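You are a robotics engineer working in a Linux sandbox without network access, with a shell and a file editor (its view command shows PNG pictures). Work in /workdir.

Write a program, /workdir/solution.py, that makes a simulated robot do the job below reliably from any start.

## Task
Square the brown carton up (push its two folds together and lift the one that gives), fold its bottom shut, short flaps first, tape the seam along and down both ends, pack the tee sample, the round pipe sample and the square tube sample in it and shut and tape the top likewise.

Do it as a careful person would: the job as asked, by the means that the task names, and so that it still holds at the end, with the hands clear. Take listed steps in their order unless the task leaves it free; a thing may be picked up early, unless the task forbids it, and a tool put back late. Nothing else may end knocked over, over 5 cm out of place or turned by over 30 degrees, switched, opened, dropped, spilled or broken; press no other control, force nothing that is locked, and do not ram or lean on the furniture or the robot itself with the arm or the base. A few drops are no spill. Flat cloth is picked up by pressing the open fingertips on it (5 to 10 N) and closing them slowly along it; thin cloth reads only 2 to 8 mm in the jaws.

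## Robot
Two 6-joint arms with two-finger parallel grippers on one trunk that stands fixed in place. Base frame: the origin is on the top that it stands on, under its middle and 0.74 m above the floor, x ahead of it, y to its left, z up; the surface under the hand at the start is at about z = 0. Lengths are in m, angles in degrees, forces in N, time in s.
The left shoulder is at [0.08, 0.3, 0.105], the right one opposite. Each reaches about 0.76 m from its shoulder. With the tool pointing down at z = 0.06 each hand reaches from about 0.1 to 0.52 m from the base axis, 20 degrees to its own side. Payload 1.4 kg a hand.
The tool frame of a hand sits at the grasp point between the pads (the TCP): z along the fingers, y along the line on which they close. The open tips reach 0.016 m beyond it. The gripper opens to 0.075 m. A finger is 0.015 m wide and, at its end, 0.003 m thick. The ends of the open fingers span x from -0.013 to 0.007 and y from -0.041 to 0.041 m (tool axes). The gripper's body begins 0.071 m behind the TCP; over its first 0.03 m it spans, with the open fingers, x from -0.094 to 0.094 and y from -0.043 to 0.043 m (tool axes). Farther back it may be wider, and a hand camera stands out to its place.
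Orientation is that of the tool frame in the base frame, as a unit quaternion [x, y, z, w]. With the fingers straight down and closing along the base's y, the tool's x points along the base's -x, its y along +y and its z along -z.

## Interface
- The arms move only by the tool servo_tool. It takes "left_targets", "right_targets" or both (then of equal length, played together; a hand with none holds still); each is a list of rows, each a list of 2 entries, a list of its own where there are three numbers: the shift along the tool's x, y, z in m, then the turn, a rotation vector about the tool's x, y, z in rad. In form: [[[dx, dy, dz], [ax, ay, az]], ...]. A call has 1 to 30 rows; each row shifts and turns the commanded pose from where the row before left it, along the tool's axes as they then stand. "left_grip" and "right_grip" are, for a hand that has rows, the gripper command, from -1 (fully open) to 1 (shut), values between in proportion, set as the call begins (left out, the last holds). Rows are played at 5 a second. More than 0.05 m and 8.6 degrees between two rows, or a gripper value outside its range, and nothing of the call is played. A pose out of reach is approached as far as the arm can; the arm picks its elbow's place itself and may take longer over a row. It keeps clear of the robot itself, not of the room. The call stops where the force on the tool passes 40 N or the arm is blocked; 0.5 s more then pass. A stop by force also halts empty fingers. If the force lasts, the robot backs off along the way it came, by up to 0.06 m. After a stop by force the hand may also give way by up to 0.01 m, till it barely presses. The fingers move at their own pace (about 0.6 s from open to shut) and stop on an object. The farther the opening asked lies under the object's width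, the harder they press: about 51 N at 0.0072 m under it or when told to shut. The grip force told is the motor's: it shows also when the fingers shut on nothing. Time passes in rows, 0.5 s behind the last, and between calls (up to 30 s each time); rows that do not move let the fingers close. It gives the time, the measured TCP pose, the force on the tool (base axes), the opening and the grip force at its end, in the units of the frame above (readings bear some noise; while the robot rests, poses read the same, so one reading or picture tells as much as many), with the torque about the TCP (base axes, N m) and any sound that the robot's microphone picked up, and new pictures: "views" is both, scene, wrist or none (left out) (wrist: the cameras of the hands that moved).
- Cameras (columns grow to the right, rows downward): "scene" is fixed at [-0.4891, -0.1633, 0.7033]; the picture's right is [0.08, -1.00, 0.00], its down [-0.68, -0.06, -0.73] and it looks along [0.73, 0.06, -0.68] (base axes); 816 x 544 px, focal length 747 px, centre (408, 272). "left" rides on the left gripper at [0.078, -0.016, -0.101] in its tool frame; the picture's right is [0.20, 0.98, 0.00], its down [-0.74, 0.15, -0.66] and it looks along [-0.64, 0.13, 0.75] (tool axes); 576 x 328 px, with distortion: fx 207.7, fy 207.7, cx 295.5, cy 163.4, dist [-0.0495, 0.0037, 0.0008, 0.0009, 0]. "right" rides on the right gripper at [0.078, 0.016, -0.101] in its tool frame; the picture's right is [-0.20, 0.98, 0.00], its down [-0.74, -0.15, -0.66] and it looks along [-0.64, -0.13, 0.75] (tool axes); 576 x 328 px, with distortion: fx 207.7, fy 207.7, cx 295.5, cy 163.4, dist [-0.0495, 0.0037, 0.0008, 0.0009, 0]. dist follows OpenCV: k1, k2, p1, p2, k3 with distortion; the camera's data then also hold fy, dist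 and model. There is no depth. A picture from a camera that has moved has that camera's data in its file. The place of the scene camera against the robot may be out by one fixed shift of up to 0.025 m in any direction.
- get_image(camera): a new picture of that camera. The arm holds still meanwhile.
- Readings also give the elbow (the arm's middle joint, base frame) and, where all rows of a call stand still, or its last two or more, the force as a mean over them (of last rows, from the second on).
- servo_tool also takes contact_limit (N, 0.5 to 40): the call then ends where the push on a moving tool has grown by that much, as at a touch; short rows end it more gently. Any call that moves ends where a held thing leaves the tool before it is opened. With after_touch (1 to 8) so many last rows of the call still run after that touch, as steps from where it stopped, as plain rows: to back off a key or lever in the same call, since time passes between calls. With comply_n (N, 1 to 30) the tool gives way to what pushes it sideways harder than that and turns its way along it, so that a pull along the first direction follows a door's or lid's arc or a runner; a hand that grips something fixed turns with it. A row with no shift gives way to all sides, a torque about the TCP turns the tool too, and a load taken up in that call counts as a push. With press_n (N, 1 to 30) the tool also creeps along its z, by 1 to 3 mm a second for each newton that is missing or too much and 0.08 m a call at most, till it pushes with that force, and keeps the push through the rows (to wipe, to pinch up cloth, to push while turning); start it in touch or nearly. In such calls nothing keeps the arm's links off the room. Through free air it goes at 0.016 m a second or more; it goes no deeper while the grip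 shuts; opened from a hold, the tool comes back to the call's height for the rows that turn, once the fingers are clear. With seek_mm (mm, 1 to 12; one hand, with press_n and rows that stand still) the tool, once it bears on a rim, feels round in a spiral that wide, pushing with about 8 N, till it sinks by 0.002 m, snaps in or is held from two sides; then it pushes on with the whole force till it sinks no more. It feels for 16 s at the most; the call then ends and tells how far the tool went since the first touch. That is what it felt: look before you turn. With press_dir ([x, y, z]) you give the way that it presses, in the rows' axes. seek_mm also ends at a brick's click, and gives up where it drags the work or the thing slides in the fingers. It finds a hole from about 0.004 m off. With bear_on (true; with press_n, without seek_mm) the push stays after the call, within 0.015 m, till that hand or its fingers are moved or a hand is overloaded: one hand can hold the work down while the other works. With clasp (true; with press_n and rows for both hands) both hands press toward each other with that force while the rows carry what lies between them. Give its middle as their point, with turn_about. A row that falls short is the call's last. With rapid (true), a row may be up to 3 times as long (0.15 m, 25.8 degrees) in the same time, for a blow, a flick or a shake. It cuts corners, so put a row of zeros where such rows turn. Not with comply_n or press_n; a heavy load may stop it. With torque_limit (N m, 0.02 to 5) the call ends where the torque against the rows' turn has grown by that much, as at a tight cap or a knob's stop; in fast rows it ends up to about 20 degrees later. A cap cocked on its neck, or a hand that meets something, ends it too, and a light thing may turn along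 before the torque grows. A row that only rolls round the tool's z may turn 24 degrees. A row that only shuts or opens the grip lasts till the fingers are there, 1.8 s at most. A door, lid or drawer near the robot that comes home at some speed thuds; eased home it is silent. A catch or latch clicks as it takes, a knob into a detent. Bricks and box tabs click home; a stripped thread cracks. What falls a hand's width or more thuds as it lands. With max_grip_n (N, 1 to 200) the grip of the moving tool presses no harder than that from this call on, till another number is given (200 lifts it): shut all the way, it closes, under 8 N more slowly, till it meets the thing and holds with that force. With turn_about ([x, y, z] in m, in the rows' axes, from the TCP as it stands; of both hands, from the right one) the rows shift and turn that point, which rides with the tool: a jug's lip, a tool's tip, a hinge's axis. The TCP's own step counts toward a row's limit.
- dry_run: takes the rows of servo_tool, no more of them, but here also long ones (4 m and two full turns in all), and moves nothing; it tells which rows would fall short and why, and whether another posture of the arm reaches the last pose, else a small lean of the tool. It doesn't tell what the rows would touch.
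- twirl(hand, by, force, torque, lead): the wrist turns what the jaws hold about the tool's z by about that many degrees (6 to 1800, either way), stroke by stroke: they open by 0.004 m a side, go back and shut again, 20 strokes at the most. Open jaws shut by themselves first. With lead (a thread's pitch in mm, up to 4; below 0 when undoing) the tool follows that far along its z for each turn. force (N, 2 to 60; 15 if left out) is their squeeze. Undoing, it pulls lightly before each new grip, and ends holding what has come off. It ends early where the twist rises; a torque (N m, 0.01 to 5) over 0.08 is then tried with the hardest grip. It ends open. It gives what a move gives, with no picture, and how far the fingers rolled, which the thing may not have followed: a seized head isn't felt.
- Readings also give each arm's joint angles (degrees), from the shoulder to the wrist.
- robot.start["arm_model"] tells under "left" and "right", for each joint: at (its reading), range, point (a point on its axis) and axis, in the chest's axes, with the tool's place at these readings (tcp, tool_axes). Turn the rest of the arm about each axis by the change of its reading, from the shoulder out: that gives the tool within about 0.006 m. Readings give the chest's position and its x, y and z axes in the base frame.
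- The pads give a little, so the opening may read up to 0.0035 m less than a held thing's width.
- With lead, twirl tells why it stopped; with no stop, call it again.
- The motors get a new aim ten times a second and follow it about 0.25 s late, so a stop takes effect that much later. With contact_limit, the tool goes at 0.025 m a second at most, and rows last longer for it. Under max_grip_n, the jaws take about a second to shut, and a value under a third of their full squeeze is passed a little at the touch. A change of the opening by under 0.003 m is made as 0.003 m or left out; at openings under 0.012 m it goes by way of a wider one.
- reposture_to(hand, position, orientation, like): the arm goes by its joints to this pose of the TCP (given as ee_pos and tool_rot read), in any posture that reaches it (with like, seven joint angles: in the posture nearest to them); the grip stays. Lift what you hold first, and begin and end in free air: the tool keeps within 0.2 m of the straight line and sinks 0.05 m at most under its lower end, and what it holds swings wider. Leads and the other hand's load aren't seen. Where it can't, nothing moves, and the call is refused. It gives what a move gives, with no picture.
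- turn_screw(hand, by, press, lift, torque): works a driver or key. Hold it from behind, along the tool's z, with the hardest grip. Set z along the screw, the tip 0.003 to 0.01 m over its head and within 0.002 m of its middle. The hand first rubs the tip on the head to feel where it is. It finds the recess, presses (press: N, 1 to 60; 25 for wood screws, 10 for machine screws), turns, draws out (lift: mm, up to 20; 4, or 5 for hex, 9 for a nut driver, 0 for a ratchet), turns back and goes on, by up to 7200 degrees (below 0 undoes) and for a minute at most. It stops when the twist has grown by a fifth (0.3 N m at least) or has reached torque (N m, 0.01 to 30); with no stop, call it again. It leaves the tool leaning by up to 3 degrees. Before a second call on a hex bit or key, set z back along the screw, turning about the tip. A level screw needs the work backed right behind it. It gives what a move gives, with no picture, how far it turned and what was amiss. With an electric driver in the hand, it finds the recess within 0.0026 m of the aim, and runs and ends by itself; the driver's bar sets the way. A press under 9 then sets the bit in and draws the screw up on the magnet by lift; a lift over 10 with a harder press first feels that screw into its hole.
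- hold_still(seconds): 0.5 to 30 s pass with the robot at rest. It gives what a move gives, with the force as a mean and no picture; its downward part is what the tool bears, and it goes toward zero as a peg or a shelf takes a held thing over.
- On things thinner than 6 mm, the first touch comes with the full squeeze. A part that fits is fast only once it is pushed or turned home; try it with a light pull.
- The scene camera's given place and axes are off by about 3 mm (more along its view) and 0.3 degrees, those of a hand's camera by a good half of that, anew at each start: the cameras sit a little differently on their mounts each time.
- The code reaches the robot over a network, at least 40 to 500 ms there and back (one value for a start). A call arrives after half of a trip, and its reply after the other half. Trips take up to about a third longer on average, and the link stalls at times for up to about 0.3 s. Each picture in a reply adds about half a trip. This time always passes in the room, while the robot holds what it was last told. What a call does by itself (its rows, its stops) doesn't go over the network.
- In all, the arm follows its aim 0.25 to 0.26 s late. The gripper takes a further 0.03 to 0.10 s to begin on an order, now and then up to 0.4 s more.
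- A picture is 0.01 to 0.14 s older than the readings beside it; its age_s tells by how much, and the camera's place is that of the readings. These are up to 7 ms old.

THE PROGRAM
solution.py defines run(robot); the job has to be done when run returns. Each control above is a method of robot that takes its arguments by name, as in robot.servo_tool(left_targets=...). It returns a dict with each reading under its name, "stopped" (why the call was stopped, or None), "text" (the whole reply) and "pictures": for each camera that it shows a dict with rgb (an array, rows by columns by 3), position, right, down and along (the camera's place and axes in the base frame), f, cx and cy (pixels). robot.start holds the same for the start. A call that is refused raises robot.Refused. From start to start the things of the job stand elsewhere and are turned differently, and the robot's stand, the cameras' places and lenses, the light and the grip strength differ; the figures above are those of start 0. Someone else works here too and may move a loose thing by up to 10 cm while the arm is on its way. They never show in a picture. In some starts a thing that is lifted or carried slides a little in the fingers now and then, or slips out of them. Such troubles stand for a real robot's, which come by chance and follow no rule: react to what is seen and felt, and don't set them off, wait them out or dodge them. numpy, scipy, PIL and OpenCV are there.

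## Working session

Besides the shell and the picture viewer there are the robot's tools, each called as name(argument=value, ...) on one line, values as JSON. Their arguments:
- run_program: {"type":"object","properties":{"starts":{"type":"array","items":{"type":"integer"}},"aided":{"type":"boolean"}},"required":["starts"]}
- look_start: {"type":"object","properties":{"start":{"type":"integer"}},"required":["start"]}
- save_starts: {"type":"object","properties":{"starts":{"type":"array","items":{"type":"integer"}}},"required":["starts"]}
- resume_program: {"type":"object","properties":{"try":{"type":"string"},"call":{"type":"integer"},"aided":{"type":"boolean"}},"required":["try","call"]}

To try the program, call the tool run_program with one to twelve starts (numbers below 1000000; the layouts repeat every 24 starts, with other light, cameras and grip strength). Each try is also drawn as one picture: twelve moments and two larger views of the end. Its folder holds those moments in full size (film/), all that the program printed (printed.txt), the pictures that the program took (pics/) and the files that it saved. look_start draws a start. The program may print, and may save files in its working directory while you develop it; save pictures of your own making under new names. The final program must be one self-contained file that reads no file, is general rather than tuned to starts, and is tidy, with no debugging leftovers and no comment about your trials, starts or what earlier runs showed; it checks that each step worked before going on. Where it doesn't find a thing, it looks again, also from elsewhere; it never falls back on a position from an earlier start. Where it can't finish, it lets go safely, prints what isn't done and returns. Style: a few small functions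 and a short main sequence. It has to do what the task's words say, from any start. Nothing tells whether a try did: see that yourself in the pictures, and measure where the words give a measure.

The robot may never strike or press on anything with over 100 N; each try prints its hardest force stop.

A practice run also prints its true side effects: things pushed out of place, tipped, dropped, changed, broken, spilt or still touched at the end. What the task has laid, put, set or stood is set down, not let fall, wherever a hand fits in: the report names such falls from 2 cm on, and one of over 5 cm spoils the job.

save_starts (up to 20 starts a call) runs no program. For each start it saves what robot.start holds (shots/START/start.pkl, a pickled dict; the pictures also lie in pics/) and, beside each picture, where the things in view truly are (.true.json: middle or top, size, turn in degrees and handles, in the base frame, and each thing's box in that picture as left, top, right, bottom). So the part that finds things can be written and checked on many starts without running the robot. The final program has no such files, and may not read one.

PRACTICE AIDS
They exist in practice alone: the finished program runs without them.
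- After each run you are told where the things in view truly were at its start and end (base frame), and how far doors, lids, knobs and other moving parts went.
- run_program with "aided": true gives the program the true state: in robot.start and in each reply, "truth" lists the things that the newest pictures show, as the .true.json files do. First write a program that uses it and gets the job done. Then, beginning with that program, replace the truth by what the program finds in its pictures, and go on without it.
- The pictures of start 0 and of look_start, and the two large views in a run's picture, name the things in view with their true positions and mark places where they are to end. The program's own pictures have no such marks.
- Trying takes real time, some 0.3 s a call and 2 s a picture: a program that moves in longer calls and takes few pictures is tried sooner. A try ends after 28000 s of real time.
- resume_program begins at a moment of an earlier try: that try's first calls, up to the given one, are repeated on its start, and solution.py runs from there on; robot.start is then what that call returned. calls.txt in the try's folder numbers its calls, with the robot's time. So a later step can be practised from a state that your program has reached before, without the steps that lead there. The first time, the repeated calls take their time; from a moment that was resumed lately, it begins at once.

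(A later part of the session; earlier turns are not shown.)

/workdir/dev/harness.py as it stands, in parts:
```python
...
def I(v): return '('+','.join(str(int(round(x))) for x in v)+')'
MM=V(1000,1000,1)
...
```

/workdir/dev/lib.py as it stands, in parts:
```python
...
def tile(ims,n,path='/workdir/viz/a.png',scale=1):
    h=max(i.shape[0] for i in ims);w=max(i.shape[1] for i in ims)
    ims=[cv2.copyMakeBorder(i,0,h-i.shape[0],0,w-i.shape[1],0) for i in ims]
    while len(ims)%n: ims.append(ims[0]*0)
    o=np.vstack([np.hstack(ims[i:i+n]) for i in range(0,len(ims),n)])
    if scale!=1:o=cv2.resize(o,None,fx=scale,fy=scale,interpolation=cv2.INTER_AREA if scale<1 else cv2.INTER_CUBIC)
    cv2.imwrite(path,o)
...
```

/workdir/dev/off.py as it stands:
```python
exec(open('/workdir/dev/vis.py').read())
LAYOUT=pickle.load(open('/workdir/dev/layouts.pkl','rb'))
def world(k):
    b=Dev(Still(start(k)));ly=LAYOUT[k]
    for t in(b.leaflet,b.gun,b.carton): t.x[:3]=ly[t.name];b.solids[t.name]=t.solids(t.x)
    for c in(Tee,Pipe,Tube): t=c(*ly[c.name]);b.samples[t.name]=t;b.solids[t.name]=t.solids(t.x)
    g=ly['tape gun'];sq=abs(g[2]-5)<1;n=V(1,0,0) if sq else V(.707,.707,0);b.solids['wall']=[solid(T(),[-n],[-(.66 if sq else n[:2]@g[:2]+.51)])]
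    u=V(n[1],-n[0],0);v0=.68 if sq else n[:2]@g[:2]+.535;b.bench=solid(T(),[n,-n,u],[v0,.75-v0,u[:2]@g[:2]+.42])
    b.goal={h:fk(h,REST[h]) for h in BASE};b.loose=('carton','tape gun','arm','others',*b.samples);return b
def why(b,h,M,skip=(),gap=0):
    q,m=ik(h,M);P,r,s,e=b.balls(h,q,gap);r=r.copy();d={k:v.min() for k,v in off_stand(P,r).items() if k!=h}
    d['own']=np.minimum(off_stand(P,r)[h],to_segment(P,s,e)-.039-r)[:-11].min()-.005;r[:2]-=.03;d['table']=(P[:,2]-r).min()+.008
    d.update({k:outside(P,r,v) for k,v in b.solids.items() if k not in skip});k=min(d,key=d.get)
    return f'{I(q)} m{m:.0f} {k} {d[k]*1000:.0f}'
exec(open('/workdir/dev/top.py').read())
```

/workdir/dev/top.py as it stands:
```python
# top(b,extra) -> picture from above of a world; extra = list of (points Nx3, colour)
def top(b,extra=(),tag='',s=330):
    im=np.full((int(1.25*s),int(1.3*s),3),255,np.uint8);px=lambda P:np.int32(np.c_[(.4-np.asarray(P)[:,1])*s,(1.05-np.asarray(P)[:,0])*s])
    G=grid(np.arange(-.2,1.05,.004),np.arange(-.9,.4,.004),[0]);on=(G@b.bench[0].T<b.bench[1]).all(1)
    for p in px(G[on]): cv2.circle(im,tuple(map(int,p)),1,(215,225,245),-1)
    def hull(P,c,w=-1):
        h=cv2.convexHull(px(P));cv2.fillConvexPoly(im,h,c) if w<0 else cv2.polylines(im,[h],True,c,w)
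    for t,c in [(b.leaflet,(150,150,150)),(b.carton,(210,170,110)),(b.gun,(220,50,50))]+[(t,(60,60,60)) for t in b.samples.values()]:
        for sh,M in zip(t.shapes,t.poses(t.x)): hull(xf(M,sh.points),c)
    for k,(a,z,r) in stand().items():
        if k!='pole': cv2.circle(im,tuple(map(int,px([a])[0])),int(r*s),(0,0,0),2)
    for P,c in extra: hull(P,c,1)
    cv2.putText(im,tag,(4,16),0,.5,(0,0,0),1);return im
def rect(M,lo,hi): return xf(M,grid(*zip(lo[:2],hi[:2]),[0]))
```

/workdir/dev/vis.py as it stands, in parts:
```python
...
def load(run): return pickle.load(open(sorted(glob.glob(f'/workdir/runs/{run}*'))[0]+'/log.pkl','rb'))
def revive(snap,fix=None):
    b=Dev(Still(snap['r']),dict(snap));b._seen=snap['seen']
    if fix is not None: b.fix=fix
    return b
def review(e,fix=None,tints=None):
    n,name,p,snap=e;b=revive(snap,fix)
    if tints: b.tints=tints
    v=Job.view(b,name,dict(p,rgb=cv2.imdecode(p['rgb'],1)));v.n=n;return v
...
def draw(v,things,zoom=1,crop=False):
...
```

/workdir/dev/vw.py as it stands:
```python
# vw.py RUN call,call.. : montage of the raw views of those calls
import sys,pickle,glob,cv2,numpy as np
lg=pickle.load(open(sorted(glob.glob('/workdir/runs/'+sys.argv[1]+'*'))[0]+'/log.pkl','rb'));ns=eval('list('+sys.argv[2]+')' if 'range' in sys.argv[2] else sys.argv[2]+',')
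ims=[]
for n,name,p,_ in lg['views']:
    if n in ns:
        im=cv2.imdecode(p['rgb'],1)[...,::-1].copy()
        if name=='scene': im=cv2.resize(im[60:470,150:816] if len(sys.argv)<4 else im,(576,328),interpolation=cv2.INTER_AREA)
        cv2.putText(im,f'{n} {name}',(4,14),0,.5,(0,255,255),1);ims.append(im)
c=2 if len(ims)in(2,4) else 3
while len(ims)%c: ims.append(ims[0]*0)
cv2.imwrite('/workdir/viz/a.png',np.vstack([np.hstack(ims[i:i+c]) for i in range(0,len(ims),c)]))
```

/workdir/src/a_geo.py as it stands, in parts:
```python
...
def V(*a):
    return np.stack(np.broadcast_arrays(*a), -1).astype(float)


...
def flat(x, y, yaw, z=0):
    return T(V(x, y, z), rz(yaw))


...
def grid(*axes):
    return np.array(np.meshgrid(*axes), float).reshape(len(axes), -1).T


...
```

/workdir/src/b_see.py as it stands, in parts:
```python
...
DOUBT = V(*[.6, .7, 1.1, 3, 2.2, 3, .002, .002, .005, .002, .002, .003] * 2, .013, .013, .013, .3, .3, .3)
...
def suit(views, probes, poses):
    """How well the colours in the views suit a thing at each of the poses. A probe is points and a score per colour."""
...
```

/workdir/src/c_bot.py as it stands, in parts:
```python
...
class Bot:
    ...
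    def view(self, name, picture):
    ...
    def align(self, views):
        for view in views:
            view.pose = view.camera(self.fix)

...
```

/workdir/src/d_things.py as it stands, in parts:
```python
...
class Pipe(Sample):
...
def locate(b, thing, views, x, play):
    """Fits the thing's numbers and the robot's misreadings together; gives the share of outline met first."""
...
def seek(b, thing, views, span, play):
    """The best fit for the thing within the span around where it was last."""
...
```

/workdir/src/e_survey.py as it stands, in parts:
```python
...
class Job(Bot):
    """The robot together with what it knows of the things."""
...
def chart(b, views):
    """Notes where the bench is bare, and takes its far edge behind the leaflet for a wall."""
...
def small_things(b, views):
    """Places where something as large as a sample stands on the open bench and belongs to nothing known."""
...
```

```bash
cd /workdir; grep -v "^#[0-9]* (\|^#[0-9]* pin\|^#[0-9]* in \|^#pins\|^#way\|^#stop" runs/086_start3/printed.txt | cut -c1-170 | head -150
```

```text
#0 find leaflet 3v 0.63 (400,46,-45)  err (-4,2)(0)
#9 find carton 6v 0.79 (105,-145,-45,3,0,0,0,-1)  err (2,0)(0,1)
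#9 find leaflet 6v 0.67 (406,43,-45)  err (2,-1)(0)
#19 find carton 5v 0.95 (105,-148,-45,3,0,0,0,-1)  err (2,-3)(0,1)
#19 find tape gun 11v 0.87 (401,-414,51)  err (0,-4)(1)
#19 find leaflet 8v 0.84 (404,41,-45)  err (0,-3)(0)
#ID (640,-395,0) 0.30 0.78 0.31 (637,-389,2)
#ID (595,-255,0) 0.89 0.23 0.64 (606,-256,-40)
#ID (705,-490,0) 0.20 0.16 0.08 (742,-521,-58)
#ID (820,-365,0) 0.53 0.33 0.86 (813,-354,-41)
== s0 @29 t85 W2.0 C(156,-198,6)(-45,0,0)
#leaflet left (457,90,-44,223,17) 0.024
   dry every row is in reach
#35 find leaflet 3v 0.33 (403,39,-46)  err (-1,-5)(-1)
#49 edge |l p(265,185,200) e(-1,0,1) a(0,0,0) F(0,0,-3) g0 W2.0 C(156,-197,6)(-45,0,0)
#50 slid |l p(316,234,198) e(-1,1,-1) a(0,0,0) F(-1,-6,-4) g0 W90.0 C(93,-131,69)(-62,-25,-3)
#55 find leaflet 3v 0.40 (421,18,-45)  err (1,-3)(0)
#leaflet left (441,90,-48,195,17) 0.02
#60 find leaflet 3v 0.35 (420,19,-45)  err (0,-2)(0)
#72 edge |l p(272,155,172) e(-1,0,-2) a(0,0,0) F(0,-3,3) g2 W2.0 C(156,-198,6)(-45,0,0)
#73 slid |l p(299,233,171) e(-1,1,-3) a(0,2,1) F(0,-6,-3) g2 W2.0 C(156,-197,8)(-45,-1,0)
#78 find leaflet 3v 0.37 (440,57,-51)  err (1,-2)(0)
== leaflet @78 t149 W90.0 C(93,-131,69)(-62,-25,-3)
#83 find tape gun 3v 0.79 (400,-414,50)  err (-1,-4)(0)
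#grasp tape gun (0,0,80,0) 0.012
#90 grip |r p(370,-472,22) e(-4,1,-1) a(0,1,0) F(0,1,3) g22 W2.0 C(156,-198,6)(-45,0,0)
#hold 0.58 (0,1,1,0,1,3)
#rake square tube sample (35,27,15,133) 0.014
#96 hover |r p(781,-322,289) e(0,2,2) a(0,0,0) F(-21,1,-3) g22 W90.0 C(93,-131,69)(-62,-25,-3)
#105 hook 0.006 |r p(777,-321,213) e(-3,2,9) a(0,-1,0) F(-9,0,1) g22 W90.0 C(93,-131,69)(-62,-25,-3)
#107 raked |r p(711,-398,227) e(-1,-3,-1) a(0,-1,-1) F(13,-1,-8) g22 W90.0 C(93,-131,69)(-62,-25,-3)
#spot tape gun (190,-508,0) 0.003
#121 set |r p(128,-529,24) e(0,-1,1) a(0,0,0) F(-2,7,-1) g22 W2.0 C(156,-198,6)(-45,0,0)
#128 NOT FOUND square tube sample 3v
#131 find square tube sample 5v 0.67 (723,-379,-112)  err (2,-4)(0)
#136 find tape gun 3v 0.78 (192,-514,-1)  err (-3,-5)(0)
#grasp tape gun (0,0,80,0) 0.007
#142 grip |r p(131,-533,23) e(1,-2,0) a(0,0,1) F(2,0,4) g22 W2.0 C(156,-198,6)(-45,0,0)
#hold 0.68 (-1,0,2,3,-1,3)
#rake square tube sample (-21,4,12,220) 0.008
#149 hover |r p(774,-395,295) e(1,3,-3) a(1,0,0) F(-20,3,-7) g22 W90.0 C(93,-131,69)(-62,-25,-3)
#157 hook 0.010 |r p(774,-395,227) e(1,4,9) a(0,-1,0) F(1,0,1) g22 W90.0 C(93,-131,69)(-62,-25,-3)
#160 raked |r p(549,-295,226) e(4,0,-5) a(0,1,0) F(9,0,-7) g22 W2.0 C(156,-198,6)(-45,0,0)
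#spot tape gun (430,-538,55) 0.009
#172 set |r p(407,-601,26) e(-1,0,1) a(0,0,0) F(-7,8,0) g22 W2.0 C(156,-198,6)(-45,0,0)
#179 NOT FOUND square tube sample 3v
#182 find square tube sample 5v 0.65 (600,-266,-43)  err (3,86)(2)
== s1 @182 t380 W2.0 C(156,-198,6)(-45,0,0)
#188 find carton 3v 0.58 (101,-147,-45,2,0,0,-2,-1)  err (-1,-2)(0,0)
#206 find carton 3v 0.61 (242,-181,-54,3,0,0,-2,-1)  err (-1,-4)(0,1)
#211 find carton 3v 0.93 (241,-180,-54,2,0,0,-1,-1)  err (-1,-3)(0,0)
   dry left hand would fall short: row 1, 2, 3 (row 1: the arm would meet the robot's body; short by 0.018 m and 3.0 degrees; no clear posture reaches the last pose from 
#262 find carton 3v 0.77 (245,-184,-54,43,0,0,-1,0) g2 err (-1,-4)(0,0)
#268 find carton 3v 0.77 (244,-182,-53,43,0,0,0,0)  err (-2,-2)(1,0)
! reach right (-14,16,74,90,-23,-49) -1.7 2 3
#300 find carton 3v 0.87 (247,-175,-52,93,0,0,0,1) g0 err (0,-1)(0,0)
== s2 @300 t580 W92.8 T1/-0/?/0 C(245,-171,79)(-53,0,0)
#307 find carton 3v 0.84 (246,-176,-52,92,0,-1,0,0)  err (-2,-3)(0,0)
#320 find carton 3v 0.89 (315,-253,-98,93,0,-2,0,-1)  err (-1,-3)(0,1)
#328 find carton 3v 0.81 (316,-254,-98,98,0,-2,0,-1)  err (0,-4)(0,6)
#336 nip |l p(219,-184,157) e(0,-2,3) a(-1,0,-1) F(-2,6,3) g3 W91.3 B0/-0/0/1 C(316,-248,79)(-98,0,0)
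#338 lean |l p(222,-163,155) e(0,-1,5) a(-1,0,0) F(0,-6,0) g3 W99.6 B0/-0/0/1 C(319,-237,77)(-98,0,0)
#339 back |l p(217,-198,157) e(0,0,1) a(-1,0,0) F(1,8,3) g3 W86.6 C(319,-254,79)(-98,0,0)
#344 over |l p(343,-118,243) e(1,1,0) a(0,0,0) F(-2,2,-1) g3 W85.6 B0/-0/0/-2 C(309,-193,132)(-50,1,-88)
#345 down |l p(344,-121,235) e(2,-3,4) a(-1,0,0) F(3,-4,5) g3 W84.0 C(309,-196,127)(-50,0,-90)
#350 find carton 3v 0.90 (308,-199,-49,96,-1,-1,0,-1) g0 err (-1,-3)(0,0)
== s3 @350 t679 W84.0 T1/?/0/0 C(309,-196,127)(-50,0,-90)
#356 find carton 3v 0.89 (309,-199,-50,95,1,-1,0,1)  err (0,-3)(0,-1)
#381 held |r p(349,-245,164) e(2,-2,2) a(0,-1,0) F(3,2,6) g0 |l p(227,-96,160) e(2,2,-3) a(1,0,0) F(0,-5,-1) g60 W87.6 B0/118/0/0 T1/-0/-0/0 C(314,-196,126)(-48,0,-90)
#386 find carton 3v 0.88 (314,-198,-48,92,69,0,0,1) g0 err (0,-2)(0,0)
#392 find carton 3v 0.87 (315,-197,-48,91,69,0,0,2)  err (0,-2)(0,-1)
#413 held |l p(270,-147,168) e(-1,3,-3) a(1,0,0) F(3,-7,4) g0 |r p(388,-295,166) e(0,0,0) a(0,0,0) F(1,-2,2) g0 W87.4 B100/71/0/0 T1/-0/0/1 C(285,-172,127)(-53,0,-90)
#418 find carton 3v 0.90 (284,-176,-53,93,70,-2,61,0) g0 err (-1,-3)(0,0)
#423 find carton 3v 0.86 (285,-174,-53,93,70,-1,61,-1)  err (1,-2)(1,1)
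#436 find carton 3v 0.87 (301,-208,-46,94,70,-1,61,0)  err (0,-2)(0,1)
#442 find carton 3v 0.87 (302,-207,-45,93,70,-1,61,0)  err (1,-2)(0,0)
#465 held |r p(239,-153,138) e(-1,0,-1) a(0,0,0) F(6,-2,4) g0 |l p(210,-115,157) e(1,-1,0) a(0,0,0) F(-1,2,1) g60 W87.4 B158/70/-0/0 T1/-0/0/1 C(302,-208,127)(-45,0,-90)
#471 find carton 3v 0.86 (303,-210,-45,92,70,-2,95,0) g0 err (0,-2)(1,0)
#479 find carton 3v 0.87 (303,-210,-45,93,71,0,95,0)  err (0,-1)(0,0)
#499 down |l p(221,-123,185) e(-6,12,-11) a(4,2,-1) F(-1,-2,17) g0 W87.6 B96/74/-0/0 T1/-0/0/1 C(303,-209,126)(-45,0,-90)
#516 held |r p(361,-266,136) e(1,3,-2) a(1,0,0) F(-6,4,3) g0 |l p(220,-122,183) e(-7,13,-12) a(4,2,-1) F(0,0,14) g0 W87.6 B96/157/-0/0 T1/-0/-0/1 C(303,-208,126)(-45,0,-9
#523 find carton 3v 0.91 (305,-210,-45,92,96,-1,95,0) g0 err (2,-3)(0,0)
#529 find carton 3v 0.83 (304,-210,-45,92,96,-1,95,3)  err (0,-2)(0,0)
#559 held |l p(277,-177,193) e(0,7,3) a(0,0,1) F(-1,4,5) g40 |r p(215,-250,173) e(-1,2,1) a(0,0,0) F(1,1,2) g0 W87.4 B96/95/-0/90 T1/-0/2/1 C(302,-208,126)(-45,0,-90)
#564 find carton 3v 0.83 (304,-210,-45,92,96,51,95,3) g0 err (1,-3)(0,-1)
#570 find carton 3v 0.90 (305,-208,-45,93,96,53,95,1)  err (2,-1)(0,0)
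#581 down |l p(287,-145,190) e(-6,4,-6) a(1,2,0) F(0,-2,14) g0 W87.4 B96/95/0/90 T1/-0/1/2 C(308,-205,126)(-43,0,-90)
#605 held |r p(293,-237,191) e(6,-3,2) a(-1,-1,-1) F(-2,-1,5) g0 |l p(290,-142,190) e(-3,8,-6) a(1,1,0) F(1,-2,16) g0 W87.5 B96/95/90/90 T1/-0/-3/7 C(315,-199,126)(-43,0,
#611 find carton 3v 0.76 (312,-210,-43,95,96,53,95,48) g0 err (0,-2)(0,2)
== s4 @611 t1162 W87.4 B96/95/53/53 T1/-0/-0/? C(312,-208,127)(-43,0,-90)
#616 find carton 3v 0.86 (313,-209,-43,92,96,53,95,49)  err (1,0)(1,0)
#629 find carton 3v 0.90 (315,-220,-46,93,96,53,95,50)  err (1,-2)(0,0)
#634 find carton 3v 0.90 (315,-219,-46,92,96,53,95,50)  err (1,-1)(0,0)
#647 find carton 3v 0.88 (325,-210,-53,93,96,53,95,51)  err (1,-2)(0,0)
#652 find tape gun 3v 0.71 (432,-540,53)  err (2,-2)(0)
#grasp tape gun (0,0,83,15) 0.006
#661 grip |r p(406,-602,23) e(-3,-1,0) a(0,0,-1) F(-6,6,0) g22 W87.4 B96/95/53/53 T1/?/-0/1 C(324,-208,127)(-53,0,-90)
#670 find carton 3v 0.83 (328,-208,-53,92,96,53,95,52)  err (4,0)(0,0)
#hold 0.68 (-2,0,-3,3,-1,4)
#682 hold |l p(292,-163,189) e(-6,5,-6) a(1,1,0) F(-1,0,14) g42 W87.4 B96/95/90/90 T1/-0/0/? C(324,-208,126)(-53,0,-90)
#685 find carton 3v 0.85 (325,-210,-53,92,90,90,90,90)  err (1,-1)(0,0)
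== held @689 t1300 W87.4 B96/?/90/90 T1/?/0/? C(324,-208,126)(-53,0,-90)
#aside (-48,40)
#712 side |l p(349,-132,189) e(-5,3,-5) a(1,2,1) F(1,0,14) g0 W87.4 B96/?/90/90 T1/?/0/? C(324,-208,126)(-53,0,-90)
== aside @712 t1336 W87.4 B96/?/90/90 T1/?/0/? C(324,-208,126)(-53,0,-90)
#spot tape gun (433,-540,54) 0.012
#770 set |r p(409,-604,23) e(-1,-1,1) a(0,0,0) F(-7,8,0) g22 W87.5 B96/?/90/90 T1/?/0/? C(327,-211,127)(-52,0,-90)
== put @772 t1430 W87.5 B96/?/90/90 T1/?/0/? C(327,-211,127)(-52,0,-90)
#775 find carton 3v 0.88 (328,-212,-52,92,94,89,94,90) g0 err (2,-1)(0,0)
#tint (-99,-99,-99,-99,6,6,6,6,7,7,6,6,7,7,7,6,6,6,4,4,4,7,6,7,7)
#tint (-99,-99,-99,-99,6,6,6,6,7,7,6,6,7,7,7,6,6,6,4,4,4,7,6,7,7)
#tint (5,5,5,5,7,7,7,7,7,7,7,7,7,7,7,6,6,6,4,4,4,7,6,7,7)
#tint (5,5,5,5,7,7,7,7,7,7,7,7,7,7,7,6,6,6,4,4,4,7,6,7,7)
#tint (5,5,5,5,7,7,7,7,7,7,7,7,7,7,7,6,6,6,4,4,4,7,6,7,7)
== s5 @783 t1447 W87.5 B96/95/90/90 T1/-0/0/? C(327,-211,127)(-52,0,-90)
#788 find carton 3v 0.81 (328,-212,-52,92,94,89,94,90)  err (1,-1)(0,0)
#804 find carton 3v 0.83 (318,-185,-64,88,-1,0,0,0) g0 err (1,-2)(1,1)
== s6 @804 t1489 W87.4 B93/?/90/90 T13/-0/0/1 C(317,-183,52)(-65,0,90)
#808 find tee sample 3v 0.69 (605,-255,-40)  err (3,-1)(0)
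#813 find tee sample 3v 0.73 (604,-253,-40)  err (2,1)(0)
#grasp tee sample (0,11,61,-1) 0.011
#822 grip |r p(605,-252,23) e(1,1,-2) a(0,0,0) F(-1,0,4) g5 W87.4 T13/-0/0/1 C(317,-183,53)(-65,0,90)
#spot tee sample (303,-411,-26) 0.013
#834 set |r p(301,-412,26) e(0,0,2) a(0,0,-1) F(-1,3,-5) g5 W87.4 T13/-0/0/1 C(317,-183,53)(-65,0,90)
#839 find tee sample 3v 0.87 (299,-411,-27)  err (3,-2)(1)
#842 find tee sample 3v 0.84 (298,-410,-27)  err (2,-1)(1)
#847 find tee sample 3v 0.85 (296,-409,-28)  err (0,0)(0)
#grasp tee sample (0,0,90,0) 0.012
#855 grip |r p(296,-409,33) e(0,0,0) a(0,0,0) F(0,0,-1) g5 W87.4 B?/92/?/? T13/-0/0/1 C(317,-183,52)(-65,0,90)
#860 find carton 3v 0.89 (319,-184,-64,88,-1,0,0,1)  err (2,-1)(0,0)
#882 set |r p(356,-166,43) e(0,0,2) a(0,0,0) F(-3,-3,-4) g5 W87.4 B93/90/90/90 T12/-0/0/1 C(317,-178,52)(-63,0,90)
== s7 @887 t1627 W87.4 B93/90/90/90 T12/-0/0/1 C(317,-178,52)(-63,0,90)
#891 NOT FOUND round pipe sample 3v
#895 NOT FOUND round pipe sample 5v
#895 NOT FOUND round pipe sample 5v
#898 NOT FOUND round pipe sample 7v
#898 NOT FOUND round pipe sample 7v
#901 NOT FOUND round pipe sample 9v
TROUBLE #901 the round pipe sample is not to be seen ['<lambda>:2158', 'pack:2135', 'fetch:2119']
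#908 find carton 3v 0.81 (319,-179,-63,88,0,0,0,1)  err (2,-2)(0,1)
#912 NOT FOUND round pipe sample 3v
#915 NOT FOUND round pipe sample 5v
#915 NOT FOUND round pipe sample 5v
#918 NOT FOUND round pipe sample 7v
#918 NOT FOUND round pipe sample 7v
#921 NOT FOUND round pipe sample 9v
TROUBLE #921 the round pipe sample is not to be seen ['<lambda>:2158', 'pack:2135', 'fetch:2119']
#928 find carton 3v 0.83 (319,-179,-63,88,0,0,0,2)  err (2,-1)(0,1)
#932 NOT FOUND round pipe sample 3v
#935 NOT FOUND round pipe sample 5v
```

```bash
cd /workdir && python3 dev/vw.py 086_start3 "range(894,902)" && grep -v "^#" runs/086_start3/printed.txt | tail -5 | cut -c1-200
```

```text
TROUBLE #941 the round pipe sample is not to be seen ['<lambda>:2158', 'pack:2135', 'fetch:2119']
ENOUGH
== end @941 t1725 W87.4 B93/?/90/? T12/-0/0/1 C(316,-178,52)(-63,0,90)

                                                                                                                                                                                                        
```

View /workdir/viz/a.png

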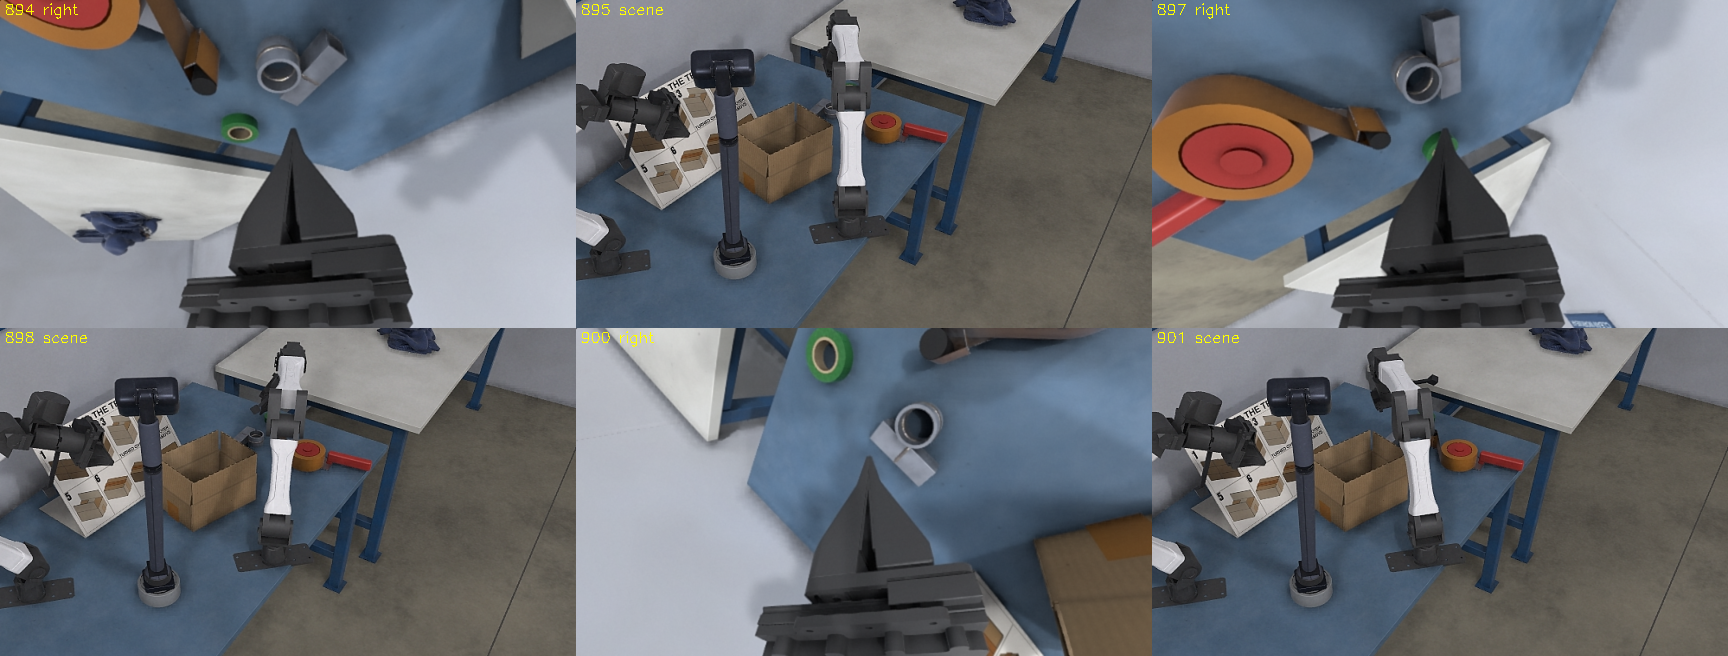

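```bash
cd /workdir && cat > dev/t1.py <<'E'
exec(open('/workdir/dev/off.py').read())
lg=load('086_start3')
for ns in ([894,895],[897,898],[900,901],[894,895,897,898,900,901]):
    es=[e for e in lg['views'] if e[0] in ns];b=revive(es[-1][3]);vs=[review(e,b.fix) for e in es]
    t=b.samples[Pipe.name]
    t0=time.time();print(ns,'seek',[np.round(k,3) for k in seek(b,t,vs,t.span,.02)[:2]],round(time.time()-t0,1))
    for play in(.02,.006): print('  true',play,[np.round(k,3) for k in locate(b,t,vs,V(.576,-.386,0),play)[:2]])
    b.align(vs);G=grid(np.arange(.54,.66,.005),np.arange(-.43,-.3,.005),[0]);s=suit(vs,t.probes,flat(*G.T));print('  suit',G[s.argmax()],s.max(),suit(vs,t.probes,flat(.576,-.386,0)[None]))
print({k:(v['centre'],v.get('yaw')) for e in lg['log'][880:900] for k,v in e['seen'].items() if 'sample' in k})
E
python3 dev/t1.py
```

```text
[894, 895] seek [np.float64(0.42), array([  0.579,  -0.387, -12.328])] 0.3
  true 0.02 [np.float64(0.435), array([ 0.579, -0.387, -1.773])]
  true 0.006 [np.float64(0.391), array([ 0.579, -0.387, -0.074])]
  suit [ 0.585 -0.39   0.   ] 1.890625 [1.4844]
[897, 898] seek [np.float64(0.54), array([ 0.58 , -0.388, 72.87 ])] 0.3
  true 0.02 [np.float64(0.534), array([ 0.58 , -0.388, -3.303])]
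  true 0.006 [np.float64(0.534), array([ 0.58 , -0.388,  0.03 ])]
  suit [ 0.59 -0.39  0.  ] 1.8125 [1.4688]
[900, 901] seek [np.float64(0.284), array([  0.607,  -0.37 , -19.492])] 0.3
  true 0.02 [np.float64(0.571), array([ 0.579, -0.385,  4.548])]
  true 0.006 [np.float64(0.51), array([ 0.579, -0.385,  1.045])]
  suit [ 0.615 -0.365  0.   ] 1.328125 [0.7344]
[894, 895, 897, 898, 900, 901] seek [np.float64(0.548), array([ 0.579, -0.386, 75.218])] 0.8
  true 0.02 [np.float64(0.553), array([ 0.578, -0.386,  0.562])]
  true 0.006 [np.float64(0.545), array([ 0.578, -0.386,  1.408])]
  suit [ 0.58 -0.39  0.  ] 4.078125 [3.6875]
{'tee sample': ([0.36, -0.167, 0.024], 116.0), 'round pipe sample': ([0.576, -0.386, 0.019], 26.0), 'square tube sample': ([0.597, -0.352, 0.015], 135.0)}
```

```bash
cd /workdir && head -60 runs/086_start19/printed.txt | cut -c1-150; python3 dev/vw.py 086_start19 "range(18,42)"
```

```text
#0 find leaflet 3v 0.58 (368,-40,-47)  err (12,6)(0)
#9 find carton 6v 0.73 (124,-156,-46,2,0,0,0,-1)  err (25,4)(0,0)
#9 find leaflet 6v 0.42 (371,-52,-47)  err (15,-6)(0)
#19 find carton 5v 0.51 (110,-156,-46,4,0,0,0,0)  err (11,4)(0,2)
#19 find tape gun 11v 0.74 (401,-483,50)  err (0,-3)(0)
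#19 find leaflet 8v 0.41 (363,-47,-47)  err (7,-1)(0)
#ID (695,-550,0) 0.15 0.13 0.17 (717,-535,44)
#ID (595,-355,0) 0.58 0.31 0.77 (594,-350,-71)
#ID (875,-540,0) 0.28 0.30 0.25 (854,-538,0)
#ID (750,-665,0) 0.14 0.14 0.10 (772,-707,-42)
#ID (625,-785,0) 0.10 0.18 0.19 (661,-777,46)
#ID (640,-425,0) 0.81 0.34 0.66 (665,-418,50)
#ID (700,-720,0) 0.19 0.15 0.14 (686,-723,-45)
#ID (565,-845,0) 0.23 0.13 0.18 (602,-847,44)
#ID (395,-800,0) 0.24 0.17 0.35 (398,-806,-45)
#ID (625,-815,0) 0.27 0.19 0.18 (610,-776,45)
#ID (910,-590,0) 0.26 0.12 0.29 (953,-591,45)
TROUBLE #52 not found: round pipe sample []
#56 find leaflet 3v 0.30 (358,-49,-55)  err (2,-3)(-8)
#63 find carton 6v 0.83 (103,-158,-46,4,0,1,-1,1)  err (4,2)(0,2)
#63 find leaflet 6v 0.36 (364,-46,-47)  err (8,0)(0)
#73 find carton 5v 0.45 (103,-156,-46,4,0,2,1,2)  err (4,4)(0,2)
#73 find tape gun 11v 0.53 (400,-484,50)  err (-1,-4)(0)
#73 find leaflet 8v 0.49 (364,-47,-47)  err (8,-1)(0)
#ID (690,-550,0) 0.12 0.15 0.09 (713,-561,0)
#ID (740,-685,0) 0.07 0.07 0.12 (747,-728,42)
#ID (955,-370,0) 0.23 0.18 0.15 (970,-395,65)
#ID (865,-650,0) 0.11 0.09 0.20 (858,-689,44)
#ID (635,-775,0) 0.09 0.06 0.13 (658,-744,-41)
#ID (560,-850,0) 0.22 0.13 0.17 (520,-880,-65)
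#ID (565,-420,0) 0.20 0.26 0.41 (603,-372,-72)
#ID (805,-700,0) 0.22 0.12 0.25 (849,-694,45)
#ID (365,-765,0) 0.19 0.13 0.25 (341,-749,-45)
#ID (410,-820,0) 0.10 0.08 0.16 (412,-821,-42)
   dry right hand would fall short: row 11, 12, 13, 14 (row 11: the arm would meet the other arm; short by 0.01 m and 2.0 degrees; no clear posture re
   dry right hand would fall short: row 11, 12, 13, 14 (row 11: the arm would meet the other arm; short by 0.009 m and 2.0 degrees; no clear posture r
   dry right hand would fall short: row 11, 12, 13, 14 (row 11: the arm would meet the other arm; short by 0.008 m and 2.0 degrees; no clear posture r
   dry right hand would fall short: row 11, 12, 13, 14 (row 11: the arm would meet the other arm; short by 0.007 m and 2.0 degrees; no clear posture r
   dry right hand would fall short: row 11, 12, 13, 14 (row 11: the arm would meet the other arm; short by 0.005 m and 1.0 degrees; no clear posture r
#ID (215,175,0) 0.11 0.15 0.13 (239,196,62)
TROUBLE #110 not found: round pipe sample []
#114 find leaflet 3v 0.34 (358,-48,-55)  err (2,-2)(-8)
#121 find carton 6v 0.82 (103,-158,-46,4,0,2,1,2)  err (4,2)(0,2)
#121 find leaflet 6v 0.34 (362,-45,-47)  err (6,1)(0)
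#131 find carton 5v 0.45 (101,-159,-46,4,0,3,1,3)  err (2,1)(0,2)
#131 find tape gun 11v 0.46 (400,-484,51)  err (-1,-4)(1)
#131 find leaflet 8v 0.52 (363,-46,-47)  err (7,0)(0)
#ID (690,-555,0) 0.13 0.16 0.25 (688,-578,50)
#ID (570,-845,0) 0.15 0.14 0.15 (611,-847,36)
#ID (955,-370,0) 0.22 0.18 0.15 (969,-396,66)
#ID (650,-755,0) 0.18 0.11 0.15 (642,-763,-46)
#ID (690,-660,0) 0.16 0.13 0.30 (701,-671,45)
#ID (530,-790,0) 0.22 0.12 0.21 (574,-831,-55)
#ID (400,-800,0) 0.28 0.12 0.40 (400,-809,-45)
#ID (565,-425,0) 0.34 0.27 0.40 (603,-375,-71)
#ID (720,-720,0) 0.26 0.12 0.28 (716,-725,45)
#ID (220,180,0) 0.19 0.20 0.11 (226,167,55)
#ID (-90,-320,0) 0.42 0.22 0.21 (-128,-304,45)
TROUBLE #161 not found: round pipe sample []
ENOUGH
```

View /workdir/viz/a.png

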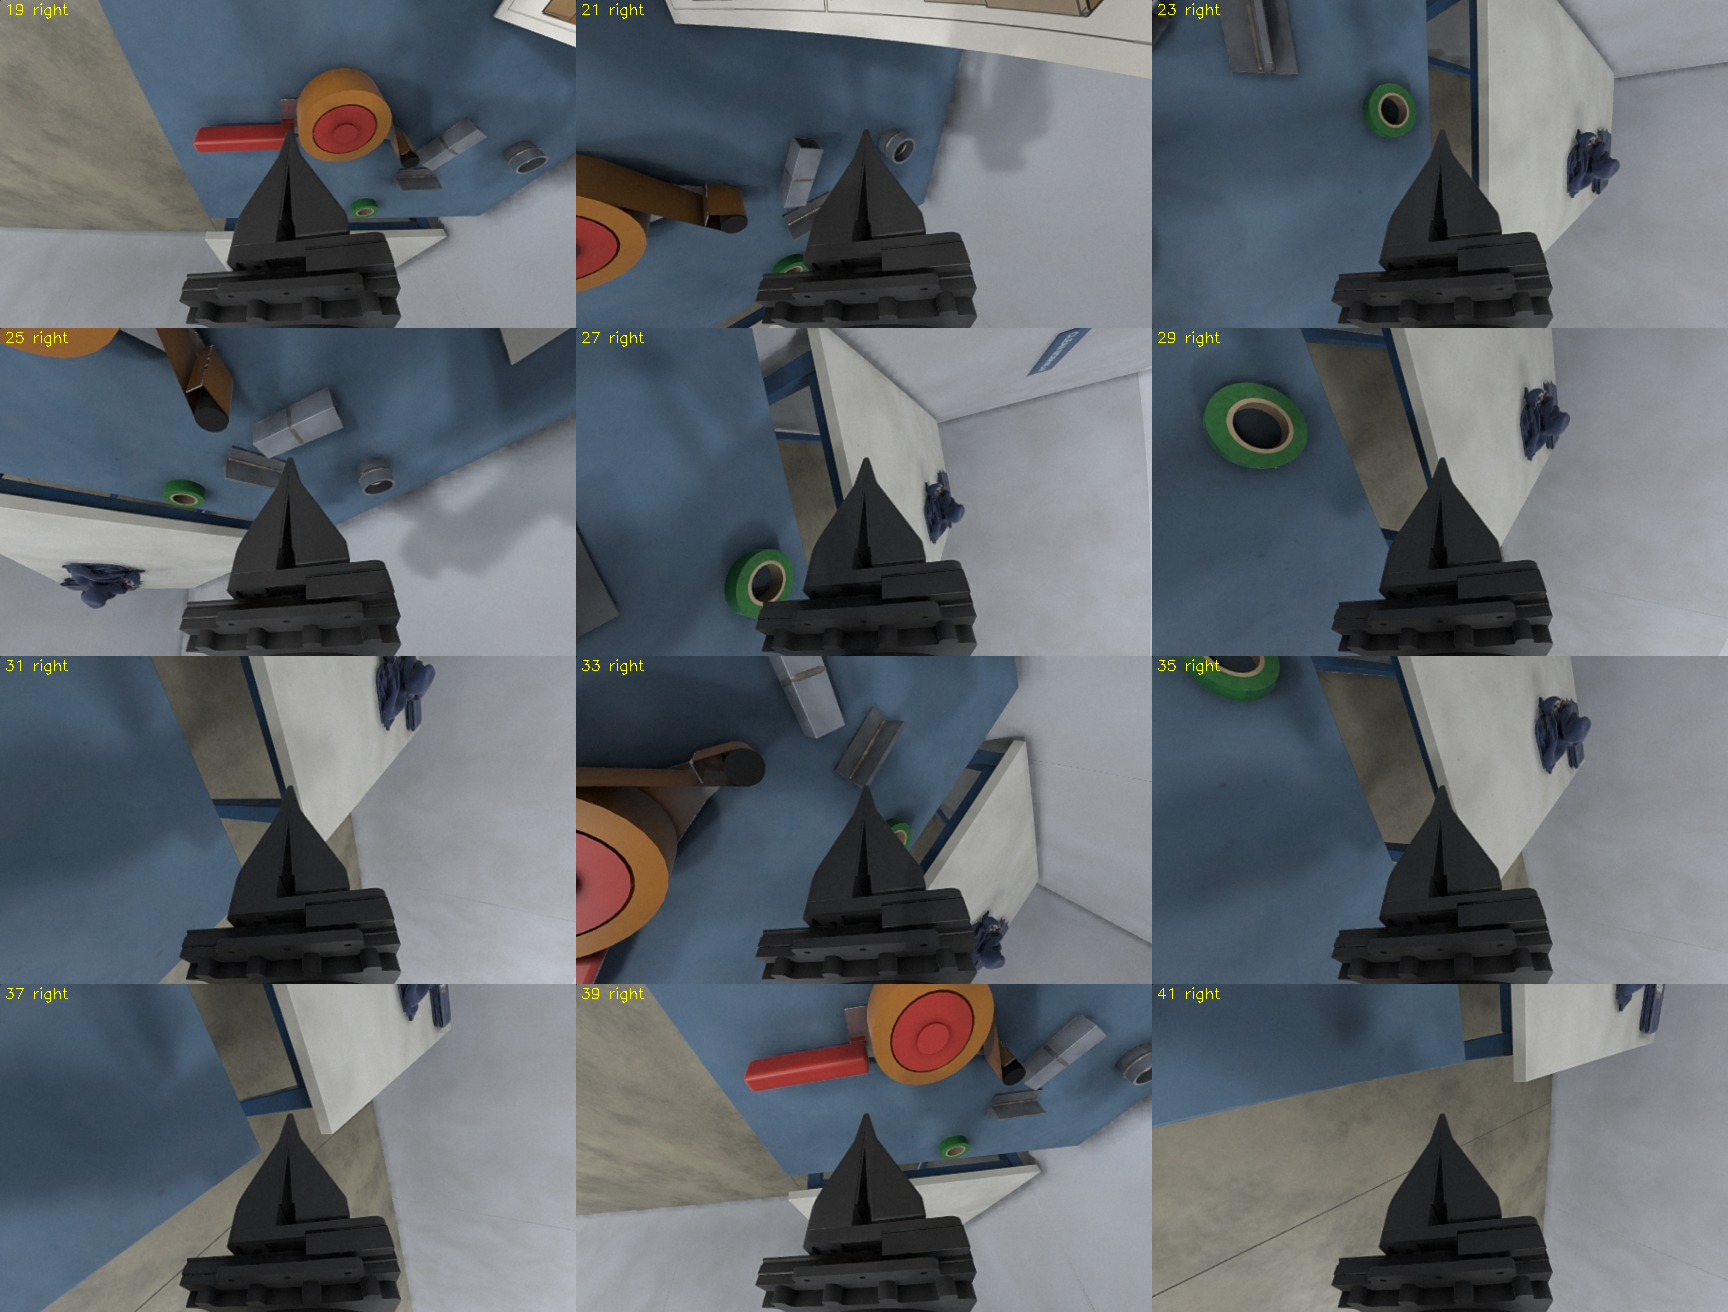

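```bash
cd /workdir && cat dev/top.py; cat > dev/t2.py <<'E'
exec(open('/workdir/dev/off.py').read())
lg=load(sys.argv[1]);es=[e for e in lg['views'] if e[0]<=int(sys.argv[2])];b=revive(es[-1][3]);tints={}
vs=[]
for e in es:
    bb=revive(e[3],b.fix);bb.tints=tints;v=Job.view(bb,e[1],dict(e[2],rgb=cv2.imdecode(e[2]['rgb'],1)));v.n=e[0];vs.append(v)
b=revive(es[-1][3]);print(np.round(b.fix/DOUBT,1))
chart(b,vs);print([I(p*1000) for p in small_things(b,vs)])
t=b.carton
for sub_ in ([0,1,2],[3,4,5],[6],[7],[8],[9],[6,7,8,9,10]):
    s,x,_,_=locate(b,t,[vs[i] for i in sub_],t.x,.03);print([(vs[i].n,vs[i].name) for i in sub_],round(s,2),I(x*np.r_[MM,[1]*5]))
b.align(vs)
ims=[cv2.resize(draw(v,[b.carton,b.leaflet],1),(576,328)) for v in vs[3:10]]
ims.append(cv2.resize(cv2.cvtColor(np.uint8(b.bare*255),cv2.COLOR_GRAY2BGR),(246,328)))
tile(ims,3)
E
python3 dev/t2.py 086_start19 21
```

```text
# top(b,extra) -> picture from above of a world; extra = list of (points Nx3, colour)
def top(b,extra=(),tag='',s=330):
    im=np.full((int(1.25*s),int(1.3*s),3),255,np.uint8);px=lambda P:np.int32(np.c_[(.4-np.asarray(P)[:,1])*s,(1.05-np.asarray(P)[:,0])*s])
    G=grid(np.arange(-.2,1.05,.004),np.arange(-.9,.4,.004),[0]);on=(G@b.bench[0].T<b.bench[1]).all(1)
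    for p in px(G[on]): cv2.circle(im,tuple(map(int,p)),1,(215,225,245),-1)
    def hull(P,c,w=-1):
        h=cv2.convexHull(px(P));cv2.fillConvexPoly(im,h,c) if w<0 else cv2.polylines(im,[h],True,c,w)
    for t,c in [(b.leaflet,(150,150,150)),(b.carton,(210,170,110)),(b.gun,(220,50,50))]+[(t,(60,60,60)) for t in b.samples.values()]:
        for sh,M in zip(t.shapes,t.poses(t.x)): hull(xf(M,sh.points),c)
    for k,(a,z,r) in stand().items():
        if k!='pole': cv2.circle(im,tuple(map(int,px([a])[0])),int(r*s),(0,0,0),2)
    for P,c in extra: hull(P,c,1)
    cv2.putText(im,tag,(4,16),0,.5,(0,0,0),1);return im
def rect(M,lo,hi): return xf(M,grid(*zip(lo[:2],hi[:2]),[0]))
[-1.2  0.3 -0.1 -0.   2.8  1.8  1.7  8.4 -0.7 -0.4 -0.4 -0.1 -0.9  0.  -0.   0.2 -0.2  0.7  2.6 -1.1  0.1  1.9  0.6 -0.8 -0.6  0.4  0.1 -0.3  0.9  0.7]
['(695,-550,0)', '(595,-355,0)', '(875,-540,0)', '(750,-665,0)', '(625,-785,0)', '(645,-430,0)', '(560,-845,0)', '(700,-720,0)']
[(0, 'scene'), (0, 'right'), (0, 'left')] 0.9 (102,-159,-46,3,0,1,-1,0)
[(5, 'left'), (8, 'right'), (9, 'scene')] 0.76 (103,-159,-46,4,0,1,-1,0)
[(11, 'left')] 0.19 (112,-175,-48,14,0,0,0,0)
[(13, 'right')] 0.76 (106,-159,-45,1,0,1,0,0)
[(15, 'left')] 0.21 (101,-148,-56,8,0,0,0,0)
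[(17, 'right')] 0.76 (103,-157,-47,5,0,1,0,0)
[(11, 'left'), (13, 'right'), (15, 'left'), (17, 'right'), (19, 'right')] 0.49 (101,-158,-46,3,0,1,1,1)
```

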